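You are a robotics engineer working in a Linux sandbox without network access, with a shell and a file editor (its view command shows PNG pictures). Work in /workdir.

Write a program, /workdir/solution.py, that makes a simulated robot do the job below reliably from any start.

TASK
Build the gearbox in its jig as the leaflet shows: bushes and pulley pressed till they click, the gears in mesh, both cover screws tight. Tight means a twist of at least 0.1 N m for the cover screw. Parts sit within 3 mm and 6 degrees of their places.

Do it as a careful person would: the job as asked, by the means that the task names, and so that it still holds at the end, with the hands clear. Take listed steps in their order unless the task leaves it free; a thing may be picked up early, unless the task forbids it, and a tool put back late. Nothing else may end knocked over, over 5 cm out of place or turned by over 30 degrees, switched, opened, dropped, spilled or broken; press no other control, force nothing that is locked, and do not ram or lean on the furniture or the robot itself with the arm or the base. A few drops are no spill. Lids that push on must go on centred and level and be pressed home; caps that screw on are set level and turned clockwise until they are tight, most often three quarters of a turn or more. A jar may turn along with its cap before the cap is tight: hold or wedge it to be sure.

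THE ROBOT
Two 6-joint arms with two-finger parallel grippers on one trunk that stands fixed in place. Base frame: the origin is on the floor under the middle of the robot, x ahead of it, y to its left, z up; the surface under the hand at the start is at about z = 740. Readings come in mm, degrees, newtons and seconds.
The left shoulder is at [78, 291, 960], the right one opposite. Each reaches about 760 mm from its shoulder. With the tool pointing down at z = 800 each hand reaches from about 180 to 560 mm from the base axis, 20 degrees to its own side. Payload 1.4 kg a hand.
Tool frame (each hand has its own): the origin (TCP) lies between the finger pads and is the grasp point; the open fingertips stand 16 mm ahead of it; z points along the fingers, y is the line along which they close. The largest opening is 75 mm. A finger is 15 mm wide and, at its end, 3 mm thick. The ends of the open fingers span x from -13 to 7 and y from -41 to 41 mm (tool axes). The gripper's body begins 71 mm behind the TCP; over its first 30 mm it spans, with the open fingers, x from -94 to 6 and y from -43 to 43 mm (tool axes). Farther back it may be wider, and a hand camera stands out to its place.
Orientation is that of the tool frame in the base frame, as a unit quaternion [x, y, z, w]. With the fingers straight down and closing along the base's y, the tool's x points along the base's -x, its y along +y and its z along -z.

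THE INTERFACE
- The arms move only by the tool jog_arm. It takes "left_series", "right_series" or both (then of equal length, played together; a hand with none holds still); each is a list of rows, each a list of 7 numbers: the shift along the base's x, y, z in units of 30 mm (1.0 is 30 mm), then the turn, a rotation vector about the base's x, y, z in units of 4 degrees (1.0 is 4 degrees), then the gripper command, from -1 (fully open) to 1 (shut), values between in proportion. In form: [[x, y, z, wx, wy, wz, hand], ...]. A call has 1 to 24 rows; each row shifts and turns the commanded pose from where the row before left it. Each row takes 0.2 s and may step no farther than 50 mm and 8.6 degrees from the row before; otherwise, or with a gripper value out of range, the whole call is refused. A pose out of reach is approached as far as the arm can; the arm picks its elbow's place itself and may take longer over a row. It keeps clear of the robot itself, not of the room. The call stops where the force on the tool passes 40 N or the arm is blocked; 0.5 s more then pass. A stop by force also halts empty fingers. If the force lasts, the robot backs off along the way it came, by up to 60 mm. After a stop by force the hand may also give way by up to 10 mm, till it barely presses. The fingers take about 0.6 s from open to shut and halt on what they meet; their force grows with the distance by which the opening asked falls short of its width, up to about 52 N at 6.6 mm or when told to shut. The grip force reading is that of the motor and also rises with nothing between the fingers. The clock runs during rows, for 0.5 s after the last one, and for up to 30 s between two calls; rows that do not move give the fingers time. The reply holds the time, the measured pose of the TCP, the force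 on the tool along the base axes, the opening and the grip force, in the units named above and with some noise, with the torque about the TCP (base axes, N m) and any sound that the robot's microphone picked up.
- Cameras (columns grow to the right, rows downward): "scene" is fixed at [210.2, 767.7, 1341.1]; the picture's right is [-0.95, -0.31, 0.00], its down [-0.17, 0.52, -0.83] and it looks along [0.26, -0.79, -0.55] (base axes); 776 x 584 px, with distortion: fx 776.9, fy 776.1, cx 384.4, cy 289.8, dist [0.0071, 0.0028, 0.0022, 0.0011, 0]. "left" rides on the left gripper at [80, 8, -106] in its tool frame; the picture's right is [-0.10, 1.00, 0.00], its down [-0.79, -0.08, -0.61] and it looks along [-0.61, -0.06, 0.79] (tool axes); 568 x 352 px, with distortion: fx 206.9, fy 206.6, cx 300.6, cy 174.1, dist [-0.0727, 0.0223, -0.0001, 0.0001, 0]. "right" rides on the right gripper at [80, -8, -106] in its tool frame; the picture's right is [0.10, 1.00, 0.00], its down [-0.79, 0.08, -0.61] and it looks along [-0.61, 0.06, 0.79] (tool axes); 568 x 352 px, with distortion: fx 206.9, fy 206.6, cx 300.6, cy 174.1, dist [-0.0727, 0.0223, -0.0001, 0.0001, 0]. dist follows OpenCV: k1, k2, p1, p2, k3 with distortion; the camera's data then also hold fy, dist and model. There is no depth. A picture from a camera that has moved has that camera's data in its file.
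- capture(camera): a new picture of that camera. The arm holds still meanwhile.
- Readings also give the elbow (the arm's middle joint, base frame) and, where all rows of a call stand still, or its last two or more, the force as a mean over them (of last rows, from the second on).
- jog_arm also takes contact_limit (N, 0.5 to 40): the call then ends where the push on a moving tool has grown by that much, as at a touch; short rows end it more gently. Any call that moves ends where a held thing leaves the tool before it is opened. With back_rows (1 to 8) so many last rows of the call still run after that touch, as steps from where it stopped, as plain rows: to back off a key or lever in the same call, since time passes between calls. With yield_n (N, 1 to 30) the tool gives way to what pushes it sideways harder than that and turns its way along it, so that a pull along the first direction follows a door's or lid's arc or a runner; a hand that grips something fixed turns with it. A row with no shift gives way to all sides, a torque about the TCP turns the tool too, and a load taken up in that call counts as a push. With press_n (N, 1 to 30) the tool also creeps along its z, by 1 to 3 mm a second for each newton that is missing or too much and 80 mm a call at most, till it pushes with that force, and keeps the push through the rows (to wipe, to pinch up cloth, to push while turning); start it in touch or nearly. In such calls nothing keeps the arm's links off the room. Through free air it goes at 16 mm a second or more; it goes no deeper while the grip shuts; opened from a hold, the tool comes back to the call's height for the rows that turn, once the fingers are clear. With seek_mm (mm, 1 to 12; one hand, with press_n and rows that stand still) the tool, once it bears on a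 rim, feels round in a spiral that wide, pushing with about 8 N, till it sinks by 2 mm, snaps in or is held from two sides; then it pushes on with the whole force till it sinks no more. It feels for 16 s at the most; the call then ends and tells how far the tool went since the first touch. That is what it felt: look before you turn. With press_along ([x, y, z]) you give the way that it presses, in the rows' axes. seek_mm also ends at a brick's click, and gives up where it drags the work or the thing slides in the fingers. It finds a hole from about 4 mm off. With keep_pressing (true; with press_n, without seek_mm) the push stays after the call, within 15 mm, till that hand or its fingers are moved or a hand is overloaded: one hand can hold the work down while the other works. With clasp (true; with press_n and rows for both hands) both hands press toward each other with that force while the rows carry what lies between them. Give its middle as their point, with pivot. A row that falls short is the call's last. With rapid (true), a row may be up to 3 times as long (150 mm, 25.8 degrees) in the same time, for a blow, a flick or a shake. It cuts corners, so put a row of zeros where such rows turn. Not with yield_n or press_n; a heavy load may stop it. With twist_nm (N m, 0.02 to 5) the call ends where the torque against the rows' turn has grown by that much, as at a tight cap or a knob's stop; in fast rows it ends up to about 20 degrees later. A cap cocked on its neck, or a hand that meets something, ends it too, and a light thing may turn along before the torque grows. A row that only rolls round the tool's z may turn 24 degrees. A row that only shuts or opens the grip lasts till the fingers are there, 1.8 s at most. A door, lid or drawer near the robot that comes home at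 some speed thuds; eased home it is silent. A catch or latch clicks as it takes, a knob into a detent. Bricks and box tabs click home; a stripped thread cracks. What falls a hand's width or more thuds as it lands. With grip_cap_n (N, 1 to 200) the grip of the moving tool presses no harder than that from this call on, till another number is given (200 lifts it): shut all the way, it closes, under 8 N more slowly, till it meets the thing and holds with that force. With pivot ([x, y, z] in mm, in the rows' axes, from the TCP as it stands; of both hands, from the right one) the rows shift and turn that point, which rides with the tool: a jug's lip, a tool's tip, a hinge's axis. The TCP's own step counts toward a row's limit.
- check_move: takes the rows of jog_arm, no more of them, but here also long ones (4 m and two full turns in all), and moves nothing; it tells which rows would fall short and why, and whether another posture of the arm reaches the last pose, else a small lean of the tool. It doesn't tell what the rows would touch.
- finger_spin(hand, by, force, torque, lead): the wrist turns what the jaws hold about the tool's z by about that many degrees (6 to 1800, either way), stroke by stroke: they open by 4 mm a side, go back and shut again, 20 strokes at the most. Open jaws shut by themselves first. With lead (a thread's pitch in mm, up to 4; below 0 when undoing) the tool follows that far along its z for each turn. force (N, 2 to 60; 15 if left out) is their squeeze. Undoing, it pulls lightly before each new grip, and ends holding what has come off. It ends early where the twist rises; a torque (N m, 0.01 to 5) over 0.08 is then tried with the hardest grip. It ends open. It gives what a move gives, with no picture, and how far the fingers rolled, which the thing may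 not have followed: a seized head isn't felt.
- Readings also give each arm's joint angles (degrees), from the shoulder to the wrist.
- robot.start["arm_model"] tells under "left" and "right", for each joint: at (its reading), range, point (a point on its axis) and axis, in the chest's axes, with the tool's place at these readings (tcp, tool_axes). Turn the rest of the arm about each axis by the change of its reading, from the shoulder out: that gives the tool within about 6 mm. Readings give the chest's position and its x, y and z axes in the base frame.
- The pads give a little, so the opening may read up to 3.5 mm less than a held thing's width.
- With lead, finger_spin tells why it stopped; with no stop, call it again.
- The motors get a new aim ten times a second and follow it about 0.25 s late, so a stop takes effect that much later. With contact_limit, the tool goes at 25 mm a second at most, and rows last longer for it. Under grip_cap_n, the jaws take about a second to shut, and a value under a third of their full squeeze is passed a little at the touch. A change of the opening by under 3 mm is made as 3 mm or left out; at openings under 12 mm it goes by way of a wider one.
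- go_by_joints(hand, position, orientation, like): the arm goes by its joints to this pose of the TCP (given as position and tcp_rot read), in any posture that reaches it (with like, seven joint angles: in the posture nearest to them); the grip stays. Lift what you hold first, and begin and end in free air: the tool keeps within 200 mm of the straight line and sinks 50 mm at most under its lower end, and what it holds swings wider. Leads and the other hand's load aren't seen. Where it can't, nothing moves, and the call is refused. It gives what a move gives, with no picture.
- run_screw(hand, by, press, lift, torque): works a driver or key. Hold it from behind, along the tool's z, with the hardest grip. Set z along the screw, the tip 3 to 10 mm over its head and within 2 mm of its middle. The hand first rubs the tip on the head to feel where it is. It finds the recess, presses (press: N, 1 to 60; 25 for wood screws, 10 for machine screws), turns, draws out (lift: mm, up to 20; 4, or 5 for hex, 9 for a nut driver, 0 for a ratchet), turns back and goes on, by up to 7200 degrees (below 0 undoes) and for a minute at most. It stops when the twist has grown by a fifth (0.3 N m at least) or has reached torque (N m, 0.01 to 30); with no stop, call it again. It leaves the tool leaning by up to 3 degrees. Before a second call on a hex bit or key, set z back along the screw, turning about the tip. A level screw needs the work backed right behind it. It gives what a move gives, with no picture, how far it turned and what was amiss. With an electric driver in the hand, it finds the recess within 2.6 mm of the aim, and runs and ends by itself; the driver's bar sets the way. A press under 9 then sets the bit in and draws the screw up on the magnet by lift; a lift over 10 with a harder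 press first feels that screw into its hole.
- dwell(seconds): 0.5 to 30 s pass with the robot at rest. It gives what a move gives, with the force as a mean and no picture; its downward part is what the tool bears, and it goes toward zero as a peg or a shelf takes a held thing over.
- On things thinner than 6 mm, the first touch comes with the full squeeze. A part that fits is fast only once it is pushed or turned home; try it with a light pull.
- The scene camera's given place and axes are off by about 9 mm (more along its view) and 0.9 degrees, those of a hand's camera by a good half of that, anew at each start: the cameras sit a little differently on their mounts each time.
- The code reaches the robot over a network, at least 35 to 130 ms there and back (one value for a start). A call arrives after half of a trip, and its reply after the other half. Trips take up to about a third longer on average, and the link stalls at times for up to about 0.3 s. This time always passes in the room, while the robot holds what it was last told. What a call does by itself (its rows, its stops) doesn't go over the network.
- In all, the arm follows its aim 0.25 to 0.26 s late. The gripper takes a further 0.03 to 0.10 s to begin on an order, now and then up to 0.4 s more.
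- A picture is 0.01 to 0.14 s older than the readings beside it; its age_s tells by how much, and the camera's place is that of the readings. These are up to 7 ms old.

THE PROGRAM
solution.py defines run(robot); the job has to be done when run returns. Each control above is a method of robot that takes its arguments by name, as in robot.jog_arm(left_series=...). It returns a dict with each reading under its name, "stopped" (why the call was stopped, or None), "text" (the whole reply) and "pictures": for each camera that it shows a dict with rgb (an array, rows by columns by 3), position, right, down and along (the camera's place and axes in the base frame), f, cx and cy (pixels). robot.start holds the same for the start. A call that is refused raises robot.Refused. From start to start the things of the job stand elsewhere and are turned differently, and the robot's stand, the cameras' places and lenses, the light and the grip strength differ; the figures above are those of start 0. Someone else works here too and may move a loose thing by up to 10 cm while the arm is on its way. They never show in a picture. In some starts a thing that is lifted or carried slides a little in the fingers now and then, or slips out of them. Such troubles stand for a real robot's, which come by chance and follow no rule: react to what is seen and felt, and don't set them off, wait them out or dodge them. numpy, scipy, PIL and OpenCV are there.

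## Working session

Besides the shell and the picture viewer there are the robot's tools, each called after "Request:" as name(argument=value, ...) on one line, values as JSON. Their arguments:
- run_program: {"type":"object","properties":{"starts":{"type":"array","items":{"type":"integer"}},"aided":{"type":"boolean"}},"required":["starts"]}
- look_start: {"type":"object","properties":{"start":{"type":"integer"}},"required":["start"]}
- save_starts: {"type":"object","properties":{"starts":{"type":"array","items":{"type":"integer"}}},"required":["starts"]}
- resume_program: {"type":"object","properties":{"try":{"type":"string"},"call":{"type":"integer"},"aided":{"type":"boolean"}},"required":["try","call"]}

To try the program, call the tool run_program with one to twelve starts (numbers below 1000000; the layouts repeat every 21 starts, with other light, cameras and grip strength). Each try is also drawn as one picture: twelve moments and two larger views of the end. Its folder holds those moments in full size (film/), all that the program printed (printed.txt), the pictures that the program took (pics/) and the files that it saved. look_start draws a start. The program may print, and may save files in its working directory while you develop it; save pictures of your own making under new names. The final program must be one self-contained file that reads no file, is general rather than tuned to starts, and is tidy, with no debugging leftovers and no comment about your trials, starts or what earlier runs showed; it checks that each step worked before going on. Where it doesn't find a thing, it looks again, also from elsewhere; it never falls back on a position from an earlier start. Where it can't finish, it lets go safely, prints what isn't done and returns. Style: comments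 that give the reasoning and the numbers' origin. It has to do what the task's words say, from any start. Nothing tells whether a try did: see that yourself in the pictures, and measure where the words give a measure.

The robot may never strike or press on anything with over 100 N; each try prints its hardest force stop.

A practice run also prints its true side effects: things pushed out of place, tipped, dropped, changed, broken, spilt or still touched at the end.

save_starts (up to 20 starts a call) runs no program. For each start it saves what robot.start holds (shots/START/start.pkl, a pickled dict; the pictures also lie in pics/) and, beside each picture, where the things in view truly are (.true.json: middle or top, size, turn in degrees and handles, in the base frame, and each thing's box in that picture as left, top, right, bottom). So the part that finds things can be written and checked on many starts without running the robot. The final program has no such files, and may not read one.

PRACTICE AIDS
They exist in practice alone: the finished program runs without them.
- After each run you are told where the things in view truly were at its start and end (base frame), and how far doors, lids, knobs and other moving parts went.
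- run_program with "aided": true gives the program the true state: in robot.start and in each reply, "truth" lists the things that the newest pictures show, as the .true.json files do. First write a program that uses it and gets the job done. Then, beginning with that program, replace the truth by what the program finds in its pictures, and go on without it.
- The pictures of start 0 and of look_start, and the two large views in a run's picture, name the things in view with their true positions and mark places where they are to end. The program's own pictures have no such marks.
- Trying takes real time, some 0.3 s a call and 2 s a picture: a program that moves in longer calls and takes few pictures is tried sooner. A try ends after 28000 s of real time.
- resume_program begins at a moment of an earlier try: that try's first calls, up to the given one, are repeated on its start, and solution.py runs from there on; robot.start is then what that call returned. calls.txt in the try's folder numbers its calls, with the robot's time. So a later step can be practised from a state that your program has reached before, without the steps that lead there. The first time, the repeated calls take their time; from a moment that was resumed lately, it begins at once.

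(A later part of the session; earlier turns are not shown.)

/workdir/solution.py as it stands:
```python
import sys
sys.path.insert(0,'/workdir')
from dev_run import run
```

Request:
run_program(starts=[100,101,10,16,20,15,2,7,60,43,51,50], aided=true)

```text
start 100: the program ran to its end; ended at 1911 s after 1138 calls; force stops 0; side effects: none; picture: runs/039_start100/film.png
truly, at the start (base frame, mm): gearbox case middle [429.0, 146.0, 753.0], turned -93.0 degrees; stepped shaft middle [430.0, -260.0, 774.0], turned -90.0 degrees; short shaft middle [465.0, -260.0, 767.0], turned -90.0 degrees; black shaft middle [500.0, -260.0, 777.0], turned -90.0 degrees; brass pinion middle [479.0, -91.0, 753.0], turned 139.0 degrees; cream double gear middle [460.0, 18.0, 753.0], turned 153.0 degrees; gear spacer middle [461.0, -326.0, 744.0], turned -29.0 degrees; blue gear middle [488.0, -178.0, 748.0], turned 45.0 degrees; gearbox cover middle [537.0, 167.0, 751.0], turned -88.0 degrees; flanged bush middle [703.0, -64.0, 747.0], turned -115.0 degrees; flanged bush middle [544.0, -310.0, 747.0], turned -32.0 degrees; flanged bush middle [424.0, -42.0, 747.0], turned 48.0 degrees; cover screw middle [356.0, -132.0, 742.0], turned 165.0 degrees; cover screw middle [656.0, 19.0, 744.0], turned -39.0 degrees; red pulley middle [689.0, 157.0, 747.0], turned 72.0 degrees; long socket screw middle [434.0, -372.0, 806.0], turned -90.0 degrees
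truly, at the end (base frame, mm): gearbox case middle [590.0, -60.0, 763.0], turned -90.0 degrees; stepped shaft middle [589.0, -28.0, 782.0], turned -74.0 degrees; short shaft middle [590.0, -60.0, 775.0], turned -69.0 degrees; black shaft middle [590.0, -92.0, 785.0], turned -81.0 degrees; brass pinion middle [589.0, -28.0, 779.0], turned 124.0 degrees; cream double gear middle [590.0, -60.0, 779.0], turned 124.0 degrees; blue gear middle [590.0, -91.0, 784.0], turned 41.0 degrees; gearbox cover middle [590.0, -59.0, 788.0], turned -90.0 degrees; flanged bush middle [590.0, -28.0, 759.0], turned -137.0 degrees; flanged bush middle [590.0, -92.0, 759.0], turned 73.0 degrees; cover screw middle [587.0, -119.0, 796.0], turned 149.0 degrees; cover screw middle [590.0, 5.0, 786.0], turned -54.0 degrees; red pulley middle [689.0, 157.0, 747.0], turned 72.0 degrees; long socket screw middle [434.0, -372.0, 806.0], turned -90.0 degrees; long socket screw middle [466.0, -372.0, 806.0], turned -90.0 degrees; guide column middle [435.0, -440.0, 794.0], turned -90.0 degrees
Gave up: not to be found: screw. Not done: screw, pulley

start 101: the program ran to its end; ended at 1388 s after 860 calls; force stops 0; side effects: none; picture: runs/039_start101/film.png
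truly, at the start (base frame, mm): gearbox case middle [314.0, 151.0, 753.0], turned -90.0 degrees; stepped shaft middle [330.0, -260.0, 774.0], turned -90.0 degrees; short shaft middle [365.0, -260.0, 767.0], turned -90.0 degrees; black shaft middle [400.0, -260.0, 777.0], turned -90.0 degrees; brass pinion middle [342.0, -75.0, 753.0], turned 143.0 degrees; cream double gear middle [333.0, -164.0, 753.0], turned -133.0 degrees; gear spacer middle [408.0, -171.0, 744.0], turned 63.0 degrees; blue gear middle [577.0, -47.0, 748.0], turned -101.0 degrees; gearbox cover middle [408.0, 142.0, 751.0], turned -86.0 degrees; flanged bush middle [494.0, 123.0, 747.0], turned -28.0 degrees; flanged bush middle [400.0, -299.0, 747.0], turned -127.0 degrees; flanged bush middle [371.0, -337.0, 747.0], turned -92.0 degrees; cover screw middle [470.0, -223.0, 744.0], turned 165.0 degrees; cover screw middle [547.0, -308.0, 744.0], turned 38.0 degrees; red pulley middle [617.0, 157.0, 747.0], turned 8.0 degrees; long socket screw middle [334.0, -372.0, 806.0], turned -90.0 degrees
truly, at the end (base frame, mm): gearbox case middle [490.0, -60.0, 763.0], turned -90.0 degrees; short shaft middle [490.0, -60.0, 775.0], turned -62.0 degrees; black shaft middle [490.0, -92.0, 785.0], turned -80.0 degrees; brass pinion middle [490.0, -28.0, 779.0], turned 113.0 degrees; cream double gear middle [490.0, -61.0, 779.0], turned -171.0 degrees; blue gear middle [490.0, -92.0, 784.0], turned -130.0 degrees; gearbox cover middle [490.0, -61.0, 787.0], turned -91.0 degrees; flanged bush middle [490.0, -28.0, 759.0], turned -47.0 degrees; cover screw middle [490.0, 5.0, 786.0], turned -10.0 degrees; cover screw middle [490.0, -125.0, 786.0], turned 125.0 degrees; red pulley middle [490.0, -28.0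, 808.0], turned -14.0 degrees; long socket screw middle [334.0, -372.0, 806.0], turned -90.0 degrees; blue hex key middle [426.0, -372.0, 797.0], turned -90.0 degrees; long socket screw middle [366.0, -372.0, 806.0], turned -90.0 degrees; guide column middle [335.0, -440.0, 794.0], turned -90.0 degrees; guide column middle [380.0, -440.0, 794.0], turned -90.0 degrees
The gearbox is built.

start 10: the program ran to its end; ended at 1459 s after 931 calls; force stops 0; side effects: none; picture: runs/039_start10/film.png
truly, at the start (base frame, mm): gearbox case middle [460.0, 49.0, 753.0], turned -82.0 degrees; stepped shaft middle [430.0, -310.0, 774.0], turned -90.0 degrees; short shaft middle [465.0, -310.0, 767.0], turned -90.0 degrees; black shaft middle [500.0, -310.0, 777.0], turned -90.0 degrees; brass pinion middle [682.0, -147.0, 753.0], turned 140.0 degrees; cream double gear middle [425.0, -181.0, 753.0], turned 179.0 degrees; gear spacer middle [583.0, -262.0, 744.0], turned -51.0 degrees; blue gear middle [548.0, 96.0, 748.0], turned -38.0 degrees; gearbox cover middle [685.0, 129.0, 751.0], turned -5.0 degrees; flanged bush middle [407.0, -239.0, 747.0], turned -177.0 degrees; flanged bush middle [373.0, -10.0, 747.0], turned -66.0 degrees; flanged bush middle [675.0, 39.0, 747.0], turned -157.0 degrees; cover screw middle [457.0, -77.0, 744.0], turned -1.0 degrees; cover screw middle [402.0, -358.0, 744.0], turned 19.0 degrees; red pulley middle [494.0, -184.0, 747.0], turned -42.0 degrees; long socket screw middle [434.0, -422.0, 806.0], turned -90.0 degrees
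truly, at the end (base frame, mm): gearbox case middle [590.0, -110.0, 763.0], turned -90.0 degrees; stepped shaft middle [589.0, -78.0, 782.0], turned -78.0 degrees; short shaft middle [590.0, -110.0, 775.0], turned -68.0 degrees; black shaft middle [590.0, -142.0, 785.0], turned -67.0 degrees; brass pinion middle [589.0, -78.0, 779.0], turned 135.0 degrees; cream double gear middle [590.0, -109.0, 779.0], turned 157.0 degrees; blue gear middle [590.0, -141.0, 784.0], turned -69.0 degrees; gearbox cover middle [589.0, -110.0, 787.0], turned 90.0 degrees; cover screw middle [590.0, -45.0, 786.0], turned -130.0 degrees; cover screw middle [590.0, -175.0, 786.0], turned 14.0 degrees; red pulley middle [589.0, -78.0, 808.0], turned -52.0 degrees; long socket screw middle [434.0, -422.0, 806.0], turned -90.0 degrees; long socket screw middle [466.0, -422.0, 806.0], turned -90.0 degrees; guide column middle [435.0, -490.0, 794.0], turned -90.0 degrees; blue hex key middle [526.0, -422.0, 797.0], turned -90.0 degrees; guide column middle [480.0, -490.0, 794.0], turned -90.0 degrees
The gearbox is built.

start 16: the program ran to its end; ended at 1642 s after 1035 calls; force stops 0; side effects: none; picture: runs/039_start16/film.png
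truly, at the start (base frame, mm): gearbox case middle [429.0, 146.0, 753.0], turned -93.0 degrees; stepped shaft middle [430.0, -260.0, 774.0], turned -90.0 degrees; short shaft middle [465.0, -260.0, 767.0], turned -90.0 degrees; black shaft middle [500.0, -260.0, 777.0], turned -90.0 degrees; brass pinion middle [479.0, -91.0, 753.0], turned 139.0 degrees; cream double gear middle [460.0, 18.0, 753.0], turned 153.0 degrees; gear spacer middle [461.0, -326.0, 744.0], turned -29.0 degrees; blue gear middle [488.0, -178.0, 748.0], turned 45.0 degrees; gearbox cover middle [537.0, 167.0, 751.0], turned -88.0 degrees; flanged bush middle [703.0, -64.0, 747.0], turned -115.0 degrees; flanged bush middle [544.0, -310.0, 747.0], turned -32.0 degrees; flanged bush middle [424.0, -42.0, 747.0], turned 48.0 degrees; cover screw middle [356.0, -132.0, 742.0], turned 165.0 degrees; cover screw middle [656.0, 19.0, 744.0], turned -39.0 degrees; red pulley middle [689.0, 157.0, 747.0], turned 72.0 degrees; guide column middle [435.0, -440.0, 794.0], turned -90.0 degrees
truly, at the end (base frame, mm): gearbox case middle [590.0, -60.0, 763.0], turned -90.0 degrees; stepped shaft middle [590.0, -28.0, 782.0], turned -59.0 degrees; short shaft middle [590.0, -60.0, 775.0], turned -67.0 degrees; black shaft middle [590.0, -92.0, 785.0], turned -67.0 degrees; brass pinion middle [590.0, -28.0, 779.0], turned 123.0 degrees; cream double gear middle [590.0, -60.0, 779.0], turned 125.0 degrees; blue gear middle [590.0, -92.0, 784.0], turned 40.0 degrees; gearbox cover middle [590.0, -60.0, 787.0], turned -90.0 degrees; flanged bush middle [590.0, -28.0, 759.0], turned -140.0 degrees; cover screw middle [590.0, -125.0, 786.0], turned -56.0 degrees; cover screw middle [590.0, 5.0, 786.0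], turned -112.0 degrees; red pulley middle [590.0, -28.0, 808.0], turned 58.0 degrees; long socket screw middle [434.0, -372.0, 806.0], turned -90.0 degrees; long socket screw middle [466.0, -372.0, 806.0], turned -90.0 degrees; guide column middle [435.0, -440.0, 794.0], turned -90.0 degrees; blue hex key middle [526.0, -372.0, 797.0], turned -90.0 degrees
The gearbox is built.

start 20: the program ran to its end; ended at 1876 s after 1168 calls; force stops 0; side effects: none; picture: runs/039_start20/film.png
truly, at the start (base frame, mm): gearbox case middle [468.0, 135.0, 753.0], turned -78.0 degrees; stepped shaft middle [430.0, -210.0, 774.0], turned -90.0 degrees; short shaft middle [465.0, -210.0, 767.0], turned -90.0 degrees; black shaft middle [500.0, -210.0, 777.0], turned -90.0 degrees; brass pinion middle [409.0, 249.0, 753.0], turned -142.0 degrees; cream double gear middle [491.0, -93.0, 753.0], turned 145.0 degrees; gear spacer middle [387.0, -251.0, 744.0], turned -147.0 degrees; blue gear middle [687.0, -79.0, 748.0], turned 161.0 degrees; gearbox cover middle [607.0, 197.0, 751.0], turned 120.0 degrees; flanged bush middle [384.0, -111.0, 747.0], turned -15.0 degrees; flanged bush middle [436.0, -263.0, 747.0], turned 154.0 degrees; flanged bush middle [704.0, -142.0, 747.0], turned -5.0 degrees; cover screw middle [441.0, -156.0, 744.0], turned 109.0 degrees; cover screw middle [660.0, -299.0, 744.0], turned 148.0 degrees; red pulley middle [558.0, -144.0, 747.0], turned 3.0 degrees; guide column middle [435.0, -390.0, 794.0], turned -90.0 degrees
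truly, at the end (base frame, mm): gearbox case middle [590.0, -10.0, 763.0], turned -90.0 degrees; stepped shaft middle [590.0, 22.0, 782.0], turned -67.0 degrees; short shaft middle [590.0, -10.0, 775.0], turned -68.0 degrees; black shaft middle [590.0, -42.0, 785.0], turned -63.0 degrees; brass pinion middle [590.0, 22.0, 779.0], turned -154.0 degrees; cream double gear middle [590.0, -10.0, 779.0], turned 176.0 degrees; gear spacer middle [590.0, -42.0, 771.0], turned -135.0 degrees; blue gear middle [590.0, -42.0, 784.0], turned 165.0 degrees; gearbox cover middle [591.0, -10.0, 787.0], turned 90.0 degrees; flanged bush middle [590.0, -42.0, 759.0], turned -23.0 degrees; cover screw middle [590.0, 55.0, 786.0], turned -39.0 degrees; cover screw middle [590.0, -75.0, 786.0], turned -60.0 degrees; red pulley middle [590.0, 22.0, 808.0], turned 34.0 degrees; long socket screw middle [434.0, -322.0, 806.0], turned -90.0 degrees; guide column middle [435.0, -390.0, 794.0], turned -90.0 degrees; long socket screw middle [466.0, -322.0, 806.0], turned -90.0 degrees
The gearbox is built.

start 15: the program ran to its end; ended at 1503 s after 956 calls; force stops 0; side effects: none; picture: runs/039_start15/film.png
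truly, at the start (base frame, mm): gearbox case middle [394.0, 191.0, 753.0], turned -25.0 degrees; stepped shaft middle [380.0, -160.0, 774.0], turned -90.0 degrees; short shaft middle [415.0, -160.0, 767.0], turned -90.0 degrees; black shaft middle [450.0, -160.0, 777.0], turned -90.0 degrees; brass pinion middle [480.0, -114.0, 753.0], turned 69.0 degrees; cream double gear middle [538.0, 190.0, 753.0], turned 41.0 degrees; gear spacer middle [371.0, -18.0, 744.0], turned 110.0 degrees; blue gear middle [532.0, -236.0, 748.0], turned 73.0 degrees; gearbox cover middle [507.0, 293.0, 751.0], turned 178.0 degrees; flanged bush middle [617.0, 234.0, 747.0], turned 49.0 degrees; flanged bush middle [424.0, 7.0, 747.0], turned -169.0 degrees; flanged bush middle [423.0, -84.0, 747.0], turned 116.0 degrees; cover screw middle [583.0, -172.0, 744.0], turned 173.0 degrees; cover screw middle [610.0, -238.0, 744.0], turned 175.0 degrees; red pulley middle [638.0, 88.0, 747.0], turned -29.0 degrees; guide column middle [385.0, -340.0, 794.0], turned -90.0 degrees
truly, at the end (base frame, mm): gearbox case middle [540.0, 40.0, 763.0], turned -90.0 degrees; short shaft middle [540.0, 41.0, 775.0], turned -69.0 degrees; black shaft middle [540.0, 8.0, 785.0], turned -79.0 degrees; brass pinion middle [540.0, 72.0, 779.0], turned 77.0 degrees; cream double gear middle [540.0, 41.0, 779.0], turned 35.0 degrees; blue gear middle [540.0, 8.0, 784.0], turned 170.0 degrees; gearbox cover middle [540.0, 40.0, 787.0], turned 89.0 degrees; flanged bush middle [540.0, 8.0, 759.0], turned 47.0 degrees; flanged bush middle [540.0, 72.0, 759.0], turned -150.0 degrees; cover screw middle [540.0, 105.0, 786.0], turned -120.0 degrees; cover screw middle [540.0, -25.0, 786.0], turned -80.0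 degrees; red pulley middle [540.0, 72.0, 808.0], turned -24.0 degrees; guide column middle [385.0, -340.0, 794.0], turned -90.0 degrees; long socket screw middle [384.0, -272.0, 806.0], turned -90.0 degrees; long socket screw middle [416.0, -272.0, 806.0], turned -90.0 degrees; guide column middle [430.0, -340.0, 794.0], turned -90.0 degrees
The gearbox is built.

start 2: the program ran to its end; ended at 1599 s after 1017 calls; force stops 0; side effects: none; picture: runs/039_start2/film.png
truly, at the start (base frame, mm): gearbox case middle [448.0, 194.0, 753.0], turned -90.0 degrees; stepped shaft middle [430.0, -210.0, 774.0], turned -90.0 degrees; short shaft middle [465.0, -210.0, 767.0], turned -90.0 degrees; black shaft middle [500.0, -210.0, 777.0], turned -90.0 degrees; brass pinion middle [391.0, -44.0, 753.0], turned 154.0 degrees; cream double gear middle [445.0, 45.0, 753.0], turned 90.0 degrees; gear spacer middle [436.0, -51.0, 744.0], turned -8.0 degrees; blue gear middle [473.0, -137.0, 748.0], turned -116.0 degrees; gearbox cover middle [538.0, 194.0, 751.0], turned -98.0 degrees; flanged bush middle [663.0, 99.0, 747.0], turned -3.0 degrees; flanged bush middle [709.0, -114.0, 747.0], turned -154.0 degrees; flanged bush middle [383.0, 195.0, 747.0], turned -176.0 degrees; cover screw middle [507.0, -60.0, 744.0], turned -116.0 degrees; cover screw middle [386.0, -250.0, 744.0], turned 77.0 degrees; red pulley middle [700.0, 230.0, 747.0], turned -84.0 degrees; long socket screw middle [434.0, -322.0, 806.0], turned -90.0 degrees
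truly, at the end (base frame, mm): gearbox case middle [590.0, -10.0, 763.0], turned -90.0 degrees; short shaft middle [590.0, -10.0, 775.0], turned -74.0 degrees; black shaft middle [590.0, -41.0, 785.0], turned -80.0 degrees; brass pinion middle [590.0, 22.0, 779.0], turned -163.0 degrees; cream double gear middle [590.0, -10.0, 779.0], turned 45.0 degrees; blue gear middle [589.0, -41.0, 784.0], turned -121.0 degrees; gearbox cover middle [590.0, -10.0, 787.0], turned -91.0 degrees; flanged bush middle [590.0, 22.0, 759.0], turned 14.0 degrees; cover screw middle [590.0, 55.0, 786.0], turned -28.0 degrees; cover screw middle [590.0, -75.0, 786.0], turned 58.0 degrees; red pulley middle [590.0, 22.0, 808.0], turned -112.0 degrees; long socket screw middle [434.0, -322.0, 806.0], turned -90.0 degrees; guide column middle [435.0, -390.0, 794.0], turned -90.0 degrees; long socket screw middle [466.0, -322.0, 806.0], turned -90.0 degrees; guide column middle [480.0, -390.0, 794.0], turned -90.0 degrees; blue hex key middle [526.0, -322.0, 797.0], turned -90.0 degrees
The gearbox is built.

start 7: the program ran to its end; ended at 1588 s after 1028 calls; force stops 0; side effects: none; picture: runs/039_start7/film.png
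truly, at the start (base frame, mm): gearbox case middle [446.0, 117.0, 753.0], turned -89.0 degrees; stepped shaft middle [430.0, -260.0, 774.0], turned -90.0 degrees; short shaft middle [465.0, -260.0, 767.0], turned -90.0 degrees; black shaft middle [500.0, -260.0, 777.0], turned -90.0 degrees; brass pinion middle [711.0, -53.0, 753.0], turned -54.0 degrees; cream double gear middle [405.0, -107.0, 753.0], turned -6.0 degrees; gear spacer middle [376.0, 97.0, 744.0], turned 28.0 degrees; blue gear middle [483.0, -109.0, 748.0], turned -72.0 degrees; gearbox cover middle [539.0, 155.0, 751.0], turned -76.0 degrees; flanged bush middle [377.0, 206.0, 747.0], turned 50.0 degrees; flanged bush middle [463.0, 215.0, 747.0], turned -168.0 degrees; flanged bush middle [410.0, -212.0, 747.0], turned 25.0 degrees; cover screw middle [453.0, -223.0, 744.0], turned 179.0 degrees; cover screw middle [500.0, -32.0, 744.0], turned 167.0 degrees; red pulley middle [677.0, 59.0, 747.0], turned -68.0 degrees; long socket screw middle [434.0, -372.0, 806.0], turned -90.0 degrees
truly, at the end (base frame, mm): gearbox case middle [590.0, -60.0, 763.0], turned -90.0 degrees; stepped shaft middle [590.0, -27.0, 782.0], turned -68.0 degrees; short shaft middle [590.0, -60.0, 775.0], turned -82.0 degrees; black shaft middle [590.0, -92.0, 785.0], turned -80.0 degrees; brass pinion middle [590.0, -28.0, 779.0], turned -66.0 degrees; cream double gear middle [590.0, -60.0, 779.0], turned -26.0 degrees; blue gear middle [590.0, -92.0, 784.0], turned -81.0 degrees; gearbox cover middle [590.0, -59.0, 787.0], turned 90.0 degrees; flanged bush middle [590.0, -92.0, 759.0], turned 1.0 degrees; flanged bush middle [590.0, -28.0, 759.0], turned 43.0 degrees; cover screw middle [590.0, -125.0,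 786.0], turned -7.0 degrees; cover screw middle [590.0, 5.0, 786.0], turned -3.0 degrees; red pulley middle [590.0, -27.0, 808.0], turned -75.0 degrees; long socket screw middle [434.0, -372.0, 806.0], turned -90.0 degrees; long socket screw middle [466.0, -372.0, 806.0], turned -90.0 degrees; guide column middle [435.0, -440.0, 794.0], turned -90.0 degrees
The gearbox is built.

start 60: the program ran to its end; ended at 1554 s after 980 calls; force stops 0; side effects: none; picture: runs/039_start60/film.png
truly, at the start (base frame, mm): gearbox case middle [426.0, 138.0, 753.0], turned 105.0 degrees; stepped shaft middle [430.0, -260.0, 774.0], turned -90.0 degrees; short shaft middle [465.0, -260.0, 767.0], turned -90.0 degrees; black shaft middle [500.0, -260.0, 777.0], turned -90.0 degrees; brass pinion middle [509.0, -57.0, 753.0], turned 90.0 degrees; cream double gear middle [378.0, -19.0, 753.0], turned 87.0 degrees; gear spacer middle [484.0, -191.0, 744.0], turned -31.0 degrees; blue gear middle [662.0, -313.0, 748.0], turned 73.0 degrees; gearbox cover middle [575.0, 134.0, 751.0], turned 86.0 degrees; flanged bush middle [384.0, -323.0, 747.0], turned 81.0 degrees; flanged bush middle [441.0, -154.0, 747.0], turned 75.0 degrees; flanged bush middle [449.0, -210.0, 747.0], turned 141.0 degrees; cover screw middle [490.0, -301.0, 744.0], turned 156.0 degrees; cover screw middle [442.0, 23.0, 744.0], turned -3.0 degrees; red pulley middle [447.0, -24.0, 747.0], turned 85.0 degrees; long socket screw middle [434.0, -372.0, 806.0], turned -90.0 degrees
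truly, at the end (base frame, mm): gearbox case middle [590.0, -60.0, 763.0], turned 90.0 degrees; stepped shaft middle [590.0, -28.0, 782.0], turned -69.0 degrees; short shaft middle [590.0, -60.0, 775.0], turned -69.0 degrees; black shaft middle [590.0, -92.0, 785.0], turned -75.0 degrees; brass pinion middle [590.0, -28.0, 779.0], turned 67.0 degrees; cream double gear middle [590.0, -60.0, 779.0], turned 40.0 degrees; gear spacer middle [590.0, -92.0, 771.0], turned -25.0 degrees; blue gear middle [590.0, -92.0, 784.0], turned 97.0 degrees; gearbox cover middle [590.0, -60.0, 787.0], turned 90.0 degrees; flanged bush middle [590.0, -92.0, 759.0], turned 99.0 degrees; flanged bush middle [590.0, -28.0, 759.0], turned 84.0 degrees; cover screw middle [590.0, -125.0, 786.0], turned -36.0 degrees; cover screw middle [590.0, 5.0, 786.0], turned 169.0 degrees; red pulley middle [590.0, -28.0, 808.0], turned 73.0 degrees; long socket screw middle [434.0, -372.0, 806.0], turned -90.0 degrees; long socket screw middle [466.0, -372.0, 806.0], turned -90.0 degrees
The gearbox is built.

start 43: the program ran to its end; ended at 1655 s after 1040 calls; force stops 0; side effects: none; picture: runs/039_start43/film.png
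truly, at the start (base frame, mm): gearbox case middle [411.0, 159.0, 753.0], turned -96.0 degrees; stepped shaft middle [430.0, -210.0, 774.0], turned -90.0 degrees; short shaft middle [465.0, -210.0, 767.0], turned -90.0 degrees; black shaft middle [500.0, -210.0, 777.0], turned -90.0 degrees; brass pinion middle [670.0, -70.0, 753.0], turned 168.0 degrees; cream double gear middle [424.0, -41.0, 753.0], turned -55.0 degrees; gear spacer middle [473.0, 79.0, 744.0], turned -139.0 degrees; blue gear middle [633.0, -266.0, 748.0], turned 18.0 degrees; gearbox cover middle [567.0, 183.0, 751.0], turned -102.0 degrees; flanged bush middle [377.0, -278.0, 747.0], turned -42.0 degrees; flanged bush middle [504.0, -57.0, 747.0], turned 131.0 degrees; flanged bush middle [481.0, 39.0, 747.0], turned -95.0 degrees; cover screw middle [537.0, -131.0, 744.0], turned 106.0 degrees; cover screw middle [526.0, 18.0, 744.0], turned -129.0 degrees; red pulley middle [655.0, 160.0, 747.0], turned -33.0 degrees; long socket screw middle [434.0, -322.0, 806.0], turned -90.0 degrees
truly, at the end (base frame, mm): gearbox case middle [590.0, -10.0, 763.0], turned -90.0 degrees; short shaft middle [590.0, -10.0, 775.0], turned -66.0 degrees; black shaft middle [590.0, -42.0, 785.0], turned -69.0 degrees; brass pinion middle [590.0, 22.0, 779.0], turned -122.0 degrees; cream double gear middle [590.0, -10.0, 779.0], turned -100.0 degrees; blue gear middle [590.0, -42.0, 784.0], turned 47.0 degrees; gearbox cover middle [590.0, -10.0, 787.0], turned 90.0 degrees; flanged bush middle [590.0, 22.0, 759.0], turned -101.0 degrees; cover screw middle [590.0, -75.0, 786.0], turned 2.0 degrees; cover screw middle [590.0, 55.0, 786.0], turned 5.0 degrees; red pulley middle [590.0, 22.0, 808.0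], turned -49.0 degrees; long socket screw middle [434.0, -322.0, 806.0], turned -90.0 degrees; guide column middle [435.0, -390.0, 794.0], turned -90.0 degrees; long socket screw middle [466.0, -322.0, 806.0], turned -90.0 degrees; guide column middle [480.0, -390.0, 794.0], turned -90.0 degrees; blue hex key middle [526.0, -322.0, 797.0], turned -90.0 degrees
The gearbox is built.

start 51: the program ran to its end; ended at 1583 s after 943 calls; force stops 0; side effects: none; picture: runs/039_start51/film.png
truly, at the start (base frame, mm): gearbox case middle [430.0, 182.0, 753.0], turned -84.0 degrees; stepped shaft middle [380.0, -210.0, 774.0], turned -90.0 degrees; short shaft middle [415.0, -210.0, 767.0], turned -90.0 degrees; black shaft middle [450.0, -210.0, 777.0], turned -90.0 degrees; brass pinion middle [346.0, -169.0, 753.0], turned 50.0 degrees; cream double gear middle [428.0, -62.0, 753.0], turned 15.0 degrees; gear spacer middle [631.0, 64.0, 744.0], turned 119.0 degrees; blue gear middle [438.0, -146.0, 748.0], turned -65.0 degrees; gearbox cover middle [560.0, 214.0, 751.0], turned -19.0 degrees; flanged bush middle [505.0, 138.0, 747.0], turned 24.0 degrees; flanged bush middle [342.0, 93.0, 747.0], turned 82.0 degrees; flanged bush middle [414.0, -269.0, 747.0], turned 140.0 degrees; cover screw middle [520.0, -286.0, 744.0], turned 20.0 degrees; cover screw middle [613.0, -93.0, 744.0], turned -38.0 degrees; red pulley middle [542.0, -151.0, 747.0], turned 71.0 degrees; guide column middle [385.0, -390.0, 794.0], turned -90.0 degrees
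truly, at the end (base frame, mm): gearbox case middle [540.0, -10.0, 763.0], turned -90.0 degrees; stepped shaft middle [540.0, 22.0, 782.0], turned -61.0 degrees; short shaft middle [540.0, -10.0, 775.0], turned -80.0 degrees; black shaft middle [540.0, -42.0, 785.0], turned -81.0 degrees; brass pinion middle [540.0, 22.0, 779.0], turned 76.0 degrees; cream double gear middle [540.0, -10.0, 779.0], turned 48.0 degrees; blue gear middle [540.0, -42.0, 784.0], turned -73.0 degrees; gearbox cover middle [540.0, -10.0, 787.0], turned -90.0 degrees; flanged bush middle [540.0, -42.0, 759.0], turned -137.0 degrees; cover screw middle [540.0, -75.0, 786.0], turned 27.0 degrees; cover screw middle [540.0, 55.0, 786.0], turned 14.0 degrees; red pulley middle [540.0, 22.0, 808.0], turned 100.0 degrees; long socket screw middle [384.0, -322.0, 806.0], turned -90.0 degrees; long socket screw middle [416.0, -322.0, 806.0], turned -90.0 degrees; guide column middle [385.0, -390.0, 794.0], turned -90.0 degrees; blue hex key middle [476.0, -322.0, 797.0], turned -90.0 degrees
The gearbox is built.

start 50: the program ran to its end; ended at 1233 s after 745 calls; force stops 0; side effects: none; picture: runs/039_start50/film.png
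truly, at the start (base frame, mm): gearbox case middle [339.0, 89.0, 753.0], turned -78.0 degrees; stepped shaft middle [330.0, -260.0, 774.0], turned -90.0 degrees; short shaft middle [365.0, -260.0, 767.0], turned -90.0 degrees; black shaft middle [400.0, -260.0, 777.0], turned -90.0 degrees; brass pinion middle [478.0, -212.0, 753.0], turned 94.0 degrees; cream double gear middle [339.0, -84.0, 753.0], turned 8.0 degrees; gear spacer middle [389.0, -129.0, 744.0], turned 1.0 degrees; blue gear middle [564.0, -4.0, 748.0], turned -79.0 degrees; gearbox cover middle [434.0, 143.0, 751.0], turned -92.0 degrees; flanged bush middle [413.0, -196.0, 747.0], turned 174.0 degrees; flanged bush middle [357.0, -185.0, 747.0], turned 146.0 degrees; flanged bush middle [565.0, 89.0, 747.0], turned 23.0 degrees; cover screw middle [348.0, -315.0, 744.0], turned 127.0 degrees; cover screw middle [314.0, -220.0, 744.0], turned 143.0 degrees; red pulley middle [503.0, 97.0, 747.0], turned 104.0 degrees; long socket screw middle [334.0, -372.0, 806.0], turned -90.0 degrees
truly, at the end (base frame, mm): gearbox case middle [490.0, -60.0, 763.0], turned -90.0 degrees; short shaft middle [490.0, -60.0, 775.0], turned -60.0 degrees; black shaft middle [490.0, -92.0, 785.0], turned -70.0 degrees; brass pinion middle [490.0, -28.0, 779.0], turned 94.0 degrees; cream double gear middle [490.0, -60.0, 779.0], turned -43.0 degrees; gear spacer middle [489.0, -92.0, 771.0], turned -8.0 degrees; blue gear middle [489.0, -92.0, 784.0], turned -99.0 degrees; gearbox cover middle [490.0, -60.0, 787.0], turned -91.0 degrees; flanged bush middle [490.0, -28.0, 759.0], turned -2.0 degrees; cover screw middle [490.0, -125.0, 786.0], turned 43.0 degrees; cover screw middle [490.0, 5.0, 786.0],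 turned 4.0 degrees; red pulley middle [490.0, -28.0, 808.0], turned 85.0 degrees; long socket screw middle [334.0, -372.0, 806.0], turned -90.0 degrees; blue hex key middle [426.0, -372.0, 797.0], turned -90.0 degrees; long socket screw middle [366.0, -372.0, 806.0], turned -90.0 degrees; guide column middle [335.0, -440.0, 794.0], turned -90.0 degrees
The gearbox is built.
```

```bash
cd /workdir && cp final_036.py solution.py; for s in 100 101 10 16 20 15 2 7 60 43 51 50; do echo "--- $s"; grep -E "^(LOST|FAILED|END|SLID|slid|  neighbour|found again|found in)" runs/039_start$s/log.txt | cut -c1-170; done
```

```text
--- 100
slid? 0.36 [ 7.   0.   4.5 -0.  16.2 -0. ]
slid? 0.56 [ 3.4 -0.1  2.6  0.  -2.  -0. ]
LOST the screw is not between the fingers #753 t1164 cpu89
found again screw [ 392.4 -121.5  740. ] true [ 355. -131.  742.] tilt 90 yaw 111.0 | err [5.8 2.6 1.7] lean 85.0
FAILED the screw lies the other way round #783 t1224 cpu93
slid? 0.37 [  2.2  -0.    5.5  -0.  -16.   -0. ]
slid? 0.39 [  1.7  -0.1   5.7   0.  -16.   -0. ]
LOST the screw is not in its place #827 t1292 cpu97
FAILED not to be found: screw #906 t1451 cpu108
FAILED not to be found: screw #983 t1603 cpu119
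FAILED not to be found: screw #1060 t1755 cpu130
FAILED not to be found: screw #1137 t1907 cpu141
END calls 1138 pics 333 t 1911.3 cpu 141.56 MB 305
--- 101
slid? 0.4 [ -5.    0.5   7.4  -0.2 -15.6   0.1]
slid? 0.36 [-1.4  0.2 -0.1 -0.1 -1.9  0. ]
slid? 0.59 [ 1.6 -0.   3.4  0.  11.9  0. ]
slid? 0.33 [ 5.8 -0.1  4.6  0.  -1.9 -0. ]
slid? 0.37 [ -1.   0.   5.   0. -16.  -0.]
slid? 0.31 [ 0.3 -0.1 -0.2  0.  -1.9 -0. ]
slid? 0.28 [ 0.2 -0.1 -0.7  0.  -3.8  0. ]
slid? 0.44 [ 3.4  0.2  2.9 -0.  -1.9  0. ]
slid? 0.41 [ 4.4  0.2  1.8 -0.   4.   0. ]
FAILED the screw would not go in #649 t998 cpu144
slid? 0.46 [ 1.8 -0.8 -1.9  0.2  8.1 -0.1]
END calls 860 pics 197 t 1388.4 cpu 154.51 MB 323
--- 10
slid? 0.56 [-1.6  0.8 -0.1 -0.3 -2.1  0.1]
slid? 0.41 [ 5.8  0.5 -3.9 -0.1 12.   0. ]
slid? 0.28 [-0.6  0.1 -0.8 -0.  -2.1 -0. ]
slid? 0.62 [-2.   0.1  3.5  0.  -7.9 -0. ]
END calls 931 pics 201 t 1459.0 cpu 96.43 MB 297
--- 16
slid? 0.02 [  1.    0.    0.8  -0.  -12.   -0. ]
slid? 0.39 [ -7.6  -0.    3.8  -0.1 -16.    0. ]
slid? 0.56 [ 4.3  0.   4.5 -0.  -6.   0. ]
FAILED the screw would not go in #493 t703 cpu83
FAILED the screw lies the other way round #509 t729 cpu84
slid? 0.51 [ 2.9 -0.1  3.6  0.  -5.9 -0. ]
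slid? 0.37 [  1.8  -0.1   4.7   0.  -14.   -0. ]
slid? 0.32 [  1.5  -0.2   4.7   0.  -14.   -0. ]
END calls 1035 pics 210 t 1641.5 cpu 100.59 MB 306
--- 20
LOST the bush is no longer where it was #167 t294 cpu55
found again bush [ 378.5 -107.7  740. ] true [ 384. -111.  747.] tilt 0 yaw -15.0 | err [-0.7  0.2 -0. ] lean 0.0
slid? 0.34 [-1.5  0.2  0.1 -0.1 -8.1  0.1]
slid? 0.35 [ 0.3  0.1 -1.5 -0.   9.6  0. ]
slid? 0.33 [ -1.2   0.1   1.3  -0.  -15.6   0. ]
slid? 0.55 [-3.4  0.4 -3.5 -0.  16.   0. ]
slid? 0.38 [-3.3  0.  -3.4  0.  16.   0. ]
slid? 0.42 [-3.3  0.  -3.4  0.  16.   0. ]
slid? 0.45 [-0.2 -0.3  0.4  0.1 -2.  -0.1]
slid? 0.45 [ 2.6 -0.1 -1.9  0.  10.  -0. ]
slid? 0.49 [ 7.3 -0.2  6.1  0.  -5.9 -0. ]
END calls 1168 pics 237 t 1876.0 cpu 112.88 MB 294
--- 15
LOST the cover slipped out of the fingers #437 t623 cpu70
found again cover [553.6 232.6 740. ] true [534. 271. 751.] tilt 0 yaw 168.0 | err [-0.4  0.3  0.5] lean 0.0
slid? 0.24 [-1.8 -0.2 -2.4 -0.  12.  -0. ]
slid? 0.58 [ 3.6 -0.3  2.9  0.1 -1.8 -0.1]
slid? 0.68 [ 6.8 -0.4  5.3  0.1 -2.  -0. ]
END calls 956 pics 213 t 1503.5 cpu 106.02 MB 303
--- 2
slid? 0.54 [ -3.3  -0.2  13.4   0.  -13.6  -0. ]
slid? 0.62 [ 2.6 -0.5  9.2  0.1 -5.8 -0.2]
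slid? 0.44 [ 2.6 -0.   2.9 -0.  -4.   0. ]
slid? 0.51 [ 3.7 -0.1  2.8  0.  -2.  -0. ]
END calls 1017 pics 210 t 1599.3 cpu 93.39 MB 297
--- 7
slid? 0.46 [ -2.2   0.1   2.3  -0.  -14.    0. ]
slid? 0.32 [ -2.4   0.2   2.5  -0.1 -16.    0.1]
slid? 0.35 [ -2.7   0.2   2.3  -0.1 -16.    0.1]
slid? 0.49 [-1.3  0.1  0.6 -0.  -2.2  0. ]
slid? 0.49 [-0.4  0.4 -0.2 -0.1 -0.1  0.1]
LOST the cover is no longer where it was #400 t562 cpu68
found again cover [467.9 170.  740. ] true [461. 164. 751.] tilt 0 yaw 0.0 | err [-1.1 -0.   0.5] lean 0.0
slid? 0.29 [-1.  -0.1 -1.2  0.   6.   0. ]
slid? 0.33 [-1.8  0.1 -2.1  0.   9.9  0.1]
slid? 0.3 [ 6.8 -0.1  4.   0.   2.  -0. ]
slid? 0.42 [  0.5  -0.    5.9   0.  -16.   -0. ]
slid? 0.38 [ 6.8  0.   3.9  0.   0.  -0. ]
slid? 0.5 [  1.4  -0.2   5.6   0.  -14.   -0. ]
END calls 1028 pics 214 t 1587.9 cpu 98.12 MB 297
--- 60
slid? 0.36 [ -4.7   0.1   6.8  -0.1 -15.6   0.1]
slid? 0.39 [-0.8  0.4 -1.  -0.1 -2.3 -0.1]
slid? 0.38 [-0.2  0.3  0.  -0.   1.9 -0. ]
slid? 0.21 [-1.1  0.3 -2.  -0.  -8.  -0. ]
slid? 0.27 [ 0.1  0.1 -0.  -0.   4.  -0. ]
slid? 0.36 [ 0.6 -0.1  0.5  0.   6.1 -0. ]
slid? 0.28 [ 0.1  0.1 -0.  -0.   6.   0. ]
slid? 0.3 [ 3.5 -0.1  3.8  0.  -5.9 -0. ]
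slid? 0.22 [ 3.   0.   3.8  0.  -5.9 -0. ]
END calls 980 pics 193 t 1553.9 cpu 109.6 MB 298
--- 43
LOST the pinion is no longer where it was #51 t112 cpu42
found again pinion [658.6 -79.5 740. ] true [ 693. -145.  753.] tilt 0 yaw 172.0 | err [ 0.2  0.2 -0. ] lean 0.0
slid? 0.34 [-0.2  0.1 -0.4 -0.  -1.9 -0. ]
slid? 0.48 [ 3.2 -0.1  3.   0.  -4.  -0. ]
slid? 0.57 [ 3.2 -0.2  3.1  0.1 -4.  -0.1]
END calls 1040 pics 227 t 1654.5 cpu 130.33 MB 322
--- 51
LOST the screw is no longer where it was #56 t138 cpu53
found again screw [ 624.3 -102.   740. ] true [613. -93. 744.] tilt 84 yaw -38.0 | err [ 0.1  0.  -0.3] lean 85.0
slid? 0.46 [0.6 0.2 2.2 0.  8.  0.1]
slid? 0.49 [ 0.8 -0.4  2.4  0.   7.9 -0.1]
END calls 943 pics 205 t 1582.9 cpu 126.42 MB 294
--- 50
slid? 0.32 [-1.9  0.1  0.4 -0.  -3.7  0. ]
slid? 0.4 [ 6.3 -0.1  5.7  0.  -6.  -0. ]
slid? 0.49 [ 3.1 -0.1  3.8  0.  -6.  -0. ]
slid? 0.43 [-0.2 -0.4 -0.6  0.  -2.   0.2]
slid? 0.32 [ 0.3 -0.2 -1.6  0.  -5.9  0.1]
slid? 0.38 [ 0.2 -0.  -0.3  0.  -1.9 -0. ]
slid? 0.49 [ 3.  -0.   3.6  0.  -4.1 -0. ]
END calls 745 pics 175 t 1233.2 cpu 89.47 MB 302
```

```bash
cd /workdir && awk '/^===== screw/{c++} c>=3' runs/039_start100/log.txt | grep -vE "^(grip|stroke |measure screw 0\.[6-9])" | cut -c1-210 | tail -90
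```

```text
===== screw l y-159 p-15 at[ 362. -134.  758.] room5.9 least1.2 -> l y-40 p70 at[ 590. -118.  819.] room7.8 least0.2 #744 t1149 cpu88
back out [ 0.  0. 16.  0.  0.  0.]
locate screw 0.4 [ 0.8  1.5 -0.   0.  -0.   1.1] 55
locate screw 0.44 [-0.2 -0.1 -0.   0.  -0.   0.3] 51
at grasp [-0.8 -0.2  0.3  0.1  0.2 -0.1]
opening 3.2 9.6
LOST the screw is not between the fingers #753 t1164 cpu89
back out [ 0.  0. 24.  0.  0.  0.]
back out [ 0.  0. 16.  0.  0.  0.]
found again screw [ 392.4 -121.5  740. ] true [ 355. -131.  742.] tilt 90 yaw 111.0 | err [5.8 2.6 1.7] lean 85.0
===== screw r y29 p-20 at[ 385. -122.  758.] room5.9 least0.6 -> r y20 p65 at[ 588. -130.  820.] room13.4 least0.3 #781 t1218 cpu93
locate screw 0.46 [-0.5  1.  -0.   0.   0.  -3.8] 194
FAILED the screw lies the other way round #783 t1224 cpu93
===== screw l y-158 p-15 at[ 351. -137.  758.] room7.3 least4.5 -> l y-40 p70 at[ 590. -118.  819.] room7.8 least0.2 #784 t1224 cpu93
locate screw 0.74 [-0.5  0.2  0.  -0.   0.   1.6] 55
locate screw 0.68 [ 0.3 -0.2 -0.1  0.  -0.  -0.2] 47
at grasp [ 0.9 -0.8 -0.2 -0.3 -0.1  0.1]
opening 9.3 9.6
in hand screw 0.58 [ 0.3  0.6  0.2 -0.1  0.   0.2] 9.3 true [ 354. -130.  759.] tilt 90 yaw 110.0 | err [0.5 0.5 1.4] lean 84.8
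in hand screw 0.2 [-0.7 -0.1 -0.3  0.  -0.1 -0. ] 9.3 true [ 590. -128.  820.] tilt 6 yaw 159.0 | err [-1.3  0.8  1.6] lean 0.4
slid? 0.37 [  2.2  -0.    5.5  -0.  -16.   -0. ]
in hand screw 0.2 [ 0.  -0.1 -0.1  0.   0.  -0. ] 9.3 true [ 592. -126.  817.] tilt 6 yaw 159.0 | err [-1.5  0.8  0.5] lean 0.3
slid? 0.39 [  1.7  -0.1   5.7   0.  -16.   -0. ]
hover [ 0.8 -0.   3.  -0.1 -0.2 -0. ]
try 0 [-0.3  0.3] [ 0.5 -1.  12.6]
  pushed [ 0.5 -0.8 12. ] [-2.5  2.3  2.5]
  pushed [ 0.4 -1.1 11.9] [-0.3 -0.6  2.8]
try 1 [-1.2  1. ] [-0.4 -0.6  9.4]
down 1.2 [-1.3  2.3  1.4]
measure screw 0.22 [-0.  -0.   0.2  0.  -0.  -0. ] true [ 587. -119.  796.] tilt 0 yaw 149.0 | err [ 3.  -6.  -3.9] lean 0.1
measure screw 0.18 [-0.  -0.   0.5  0.1 -0.   0. ] true [ 587. -119.  796.] tilt 0 yaw 149.0 | err [ 3.  -6.  -3.7] lean 0.1
measure screw 0.22 [-0.   0.  -1.7 -0.   0.  -0. ] true [ 587. -119.  796.] tilt 0 yaw 149.0 | err [ 3.  -6.  -2.9] lean 0.0
measure screw 0.13 [ 0.1  0.1  1.  -0.1  0.1  0. ] true [ 587. -119.  796.] tilt 0 yaw 149.0 | err [ 3.1 -5.9  2.9] lean 0.2
measure screw 0.13 [ 0.   0.   0.6 -0.1  0.1 -0. ] true [ 587. -119.  796.] tilt 0 yaw 149.0 | err [ 3.1 -6.   5.4] lean 0.1
measure screw 0.25 [0.1 0.1 1.7 0.  0.  0. ] true [ 587. -119.  796.] tilt 0 yaw 149.0 | err [ 3.1 -6.   9.6] lean 0.0
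measure screw 0.2 [ 0.1  0.1  0.1  0.  -0.   0. ] true [ 587. -119.  796.] tilt 0 yaw 149.0 | err [ 3.1 -5.9 11. ] lean 0.0
measure screw 0.24 [ 0.1  0.1  2.2  0.2 -0.1  0. ] true [ 587. -119.  796.] tilt 0 yaw 149.0 | err [ 3. -6. 16.] lean 0.2
measure screw 0.24 [ 0.1  0.1 -0.8  0.2 -0.2 -0. ] true [ 587. -119.  796.] tilt 0 yaw 149.0 | err [ 3.  -6.  16.1] lean 0.3
measure screw 0.28 [ 0.1  0.1  1.7  0.2 -0.1  0. ] true [ 587. -119.  796.] tilt 0 yaw 149.0 | err [ 3.  -6.  21.6] lean 0.2
measure screw 0.24 [ 0.1  0.1 -0.6  0.2 -0.2  0. ] true [ 587. -119.  796.] tilt 0 yaw 149.0 | err [ 3.  -6.  22.3] lean 0.3
measure screw 0.28 [-0.  -0.1  0.7  0.2  0.   0. ] true [ 587. -119.  796.] tilt 0 yaw 149.0 | err [ 3.  -6.1 -3.4] lean 0.2
measure screw 0.2 [-0.   0.  -0.7 -0.1 -0.1 -0. ] true [ 587. -119.  796.] tilt 0 yaw 149.0 | err [ 3.  -5.9 -1.8] lean 0.1
measure screw 0.25 [ 0.   0.1 -0.3 -0.2  0.   0. ] true [ 587. -119.  796.] tilt 0 yaw 149.0 | err [ 3.  -5.9  1.6] lean 0.2
measure screw 0.27 [-0.   0.1 -2.8 -0.2 -0.   0. ] true [ 587. -119.  796.] tilt 0 yaw 149.0 | err [ 3.  -5.9  2.1] lean 0.2
measure screw 0.06 [ 0.   0.   1.5 -0.1  0.  -0. ] true [ 587. -119.  796.] tilt 0 yaw 149.0 | err [ 3.  -6.   9.3] lean 0.1
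measure screw 0.06 [-0.  -0.  -1.2 -0.1 -0.   0. ] true [ 587. -119.  796.] tilt 0 yaw 149.0 | err [ 3.  -6.   9.6] lean 0.1
measure screw 0.12 [0.  0.  3.2 0.1 0.  0. ] true [ 587. -119.  796.] tilt 0 yaw 149.0 | err [ 3.  -6.  17.1] lean 0.1
measure screw 0.11 [-0.   0.   0.3  0.   0.   0. ] true [ 587. -119.  796.] tilt 0 yaw 149.0 | err [ 3.  -6.  17.2] lean 0.0
measure screw 0.18 [ 0.  -0.   0.8 -0.2  0.  -0. ] true [ 587. -119.  796.] tilt 0 yaw 149.0 | err [ 3.  -6.  20.7] lean 0.2
measure screw 0.1 [ 0.   0.  -0.3  0.1 -0.  -0. ] true [ 587. -119.  796.] tilt 0 yaw 149.0 | err [ 3.  -6.  22.6] lean 0.1
measure screw 0.26 [ 0.   0.   0.5 -0.1  0.1  0. ] true [ 587. -119.  796.] tilt 0 yaw 149.0 | err [ 3.1 -5.9 -3.6] lean 0.2
measure screw 0.17 [ 0.   0.  -0.2 -0.1  0.1  0. ] true [ 587. -119.  796.] tilt 0 yaw 149.0 | err [ 3.  -6.  -1.4] lean 0.1
measure screw 0.14 [-0.1 -0.1 -0.7  0.  -0.   0. ] true [ 587. -119.  796.] tilt 0 yaw 149.0 | err [ 2.9 -6.1  1.1] lean 0.1
measure screw 0.18 [-0.1 -0.1  0.2  0.1 -0.  -0. ] true [ 587. -119.  796.] tilt 0 yaw 149.0 | err [ 2.9 -6.1  5. ] lean 0.1
measure screw 0.21 [-0.1 -0.1  0.3  0.2 -0.2 -0. ] true [ 587. -119.  796.] tilt 0 yaw 149.0 | err [ 2.9 -6.1  8.2] lean 0.3
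measure screw 0.25 [-0.1 -0.1  2.6  0.2 -0.1 -0. ] true [ 587. -119.  796.] tilt 0 yaw 149.0 | err [ 2.9 -6.2 13.4] lean 0.2
measure screw 0.25 [-0.1 -0.1 -0.4  0.2 -0.2 -0. ] true [ 587. -119.  796.] tilt 0 yaw 149.0 | err [ 2.9 -6.1 13.4] lean 0.2
measure screw 0.28 [-0.1 -0.1  1.3  0.1 -0.1  0. ] true [ 587. -119.  796.] tilt 0 yaw 149.0 | err [ 2.9 -6.2 18.2] lean 0.1
measure screw 0.27 [-0.1 -0.1 -1.5  0.1 -0.1  0. ] true [ 587. -119.  796.] tilt 0 yaw 149.0 | err [ 2.9 -6.2 18.4] lean 0.2
measure screw 0.31 [-0.1 -0.1  1.4  0.5 -0.5  0. ] true [ 587. -119.  796.] tilt 0 yaw 149.0 | err [ 2.8 -6.2 24.2] lean 0.7
LOST the screw is not in its place #827 t1292 cpu97
back out [0. 0. 8. 0. 0. 0.]
look right 146 182 [-0.5  1.5 -0.1  0.   0.   0.2] False 146
FAILED not to be found: screw #906 t1451 cpu108
look left 175 222 [-0.5 -1.7 -0.2  0.   0.  -0.1] False 175
FAILED not to be found: screw #983 t1603 cpu119
look right 333 458 [-0.7  1.5 -0.   0.1  0.   0.2] False 333
FAILED not to be found: screw #1060 t1755 cpu130
FAILED not to be found: screw #1137 t1907 cpu141
END calls 1138 pics 333 t 1911.3 cpu 141.56 MB 305
```

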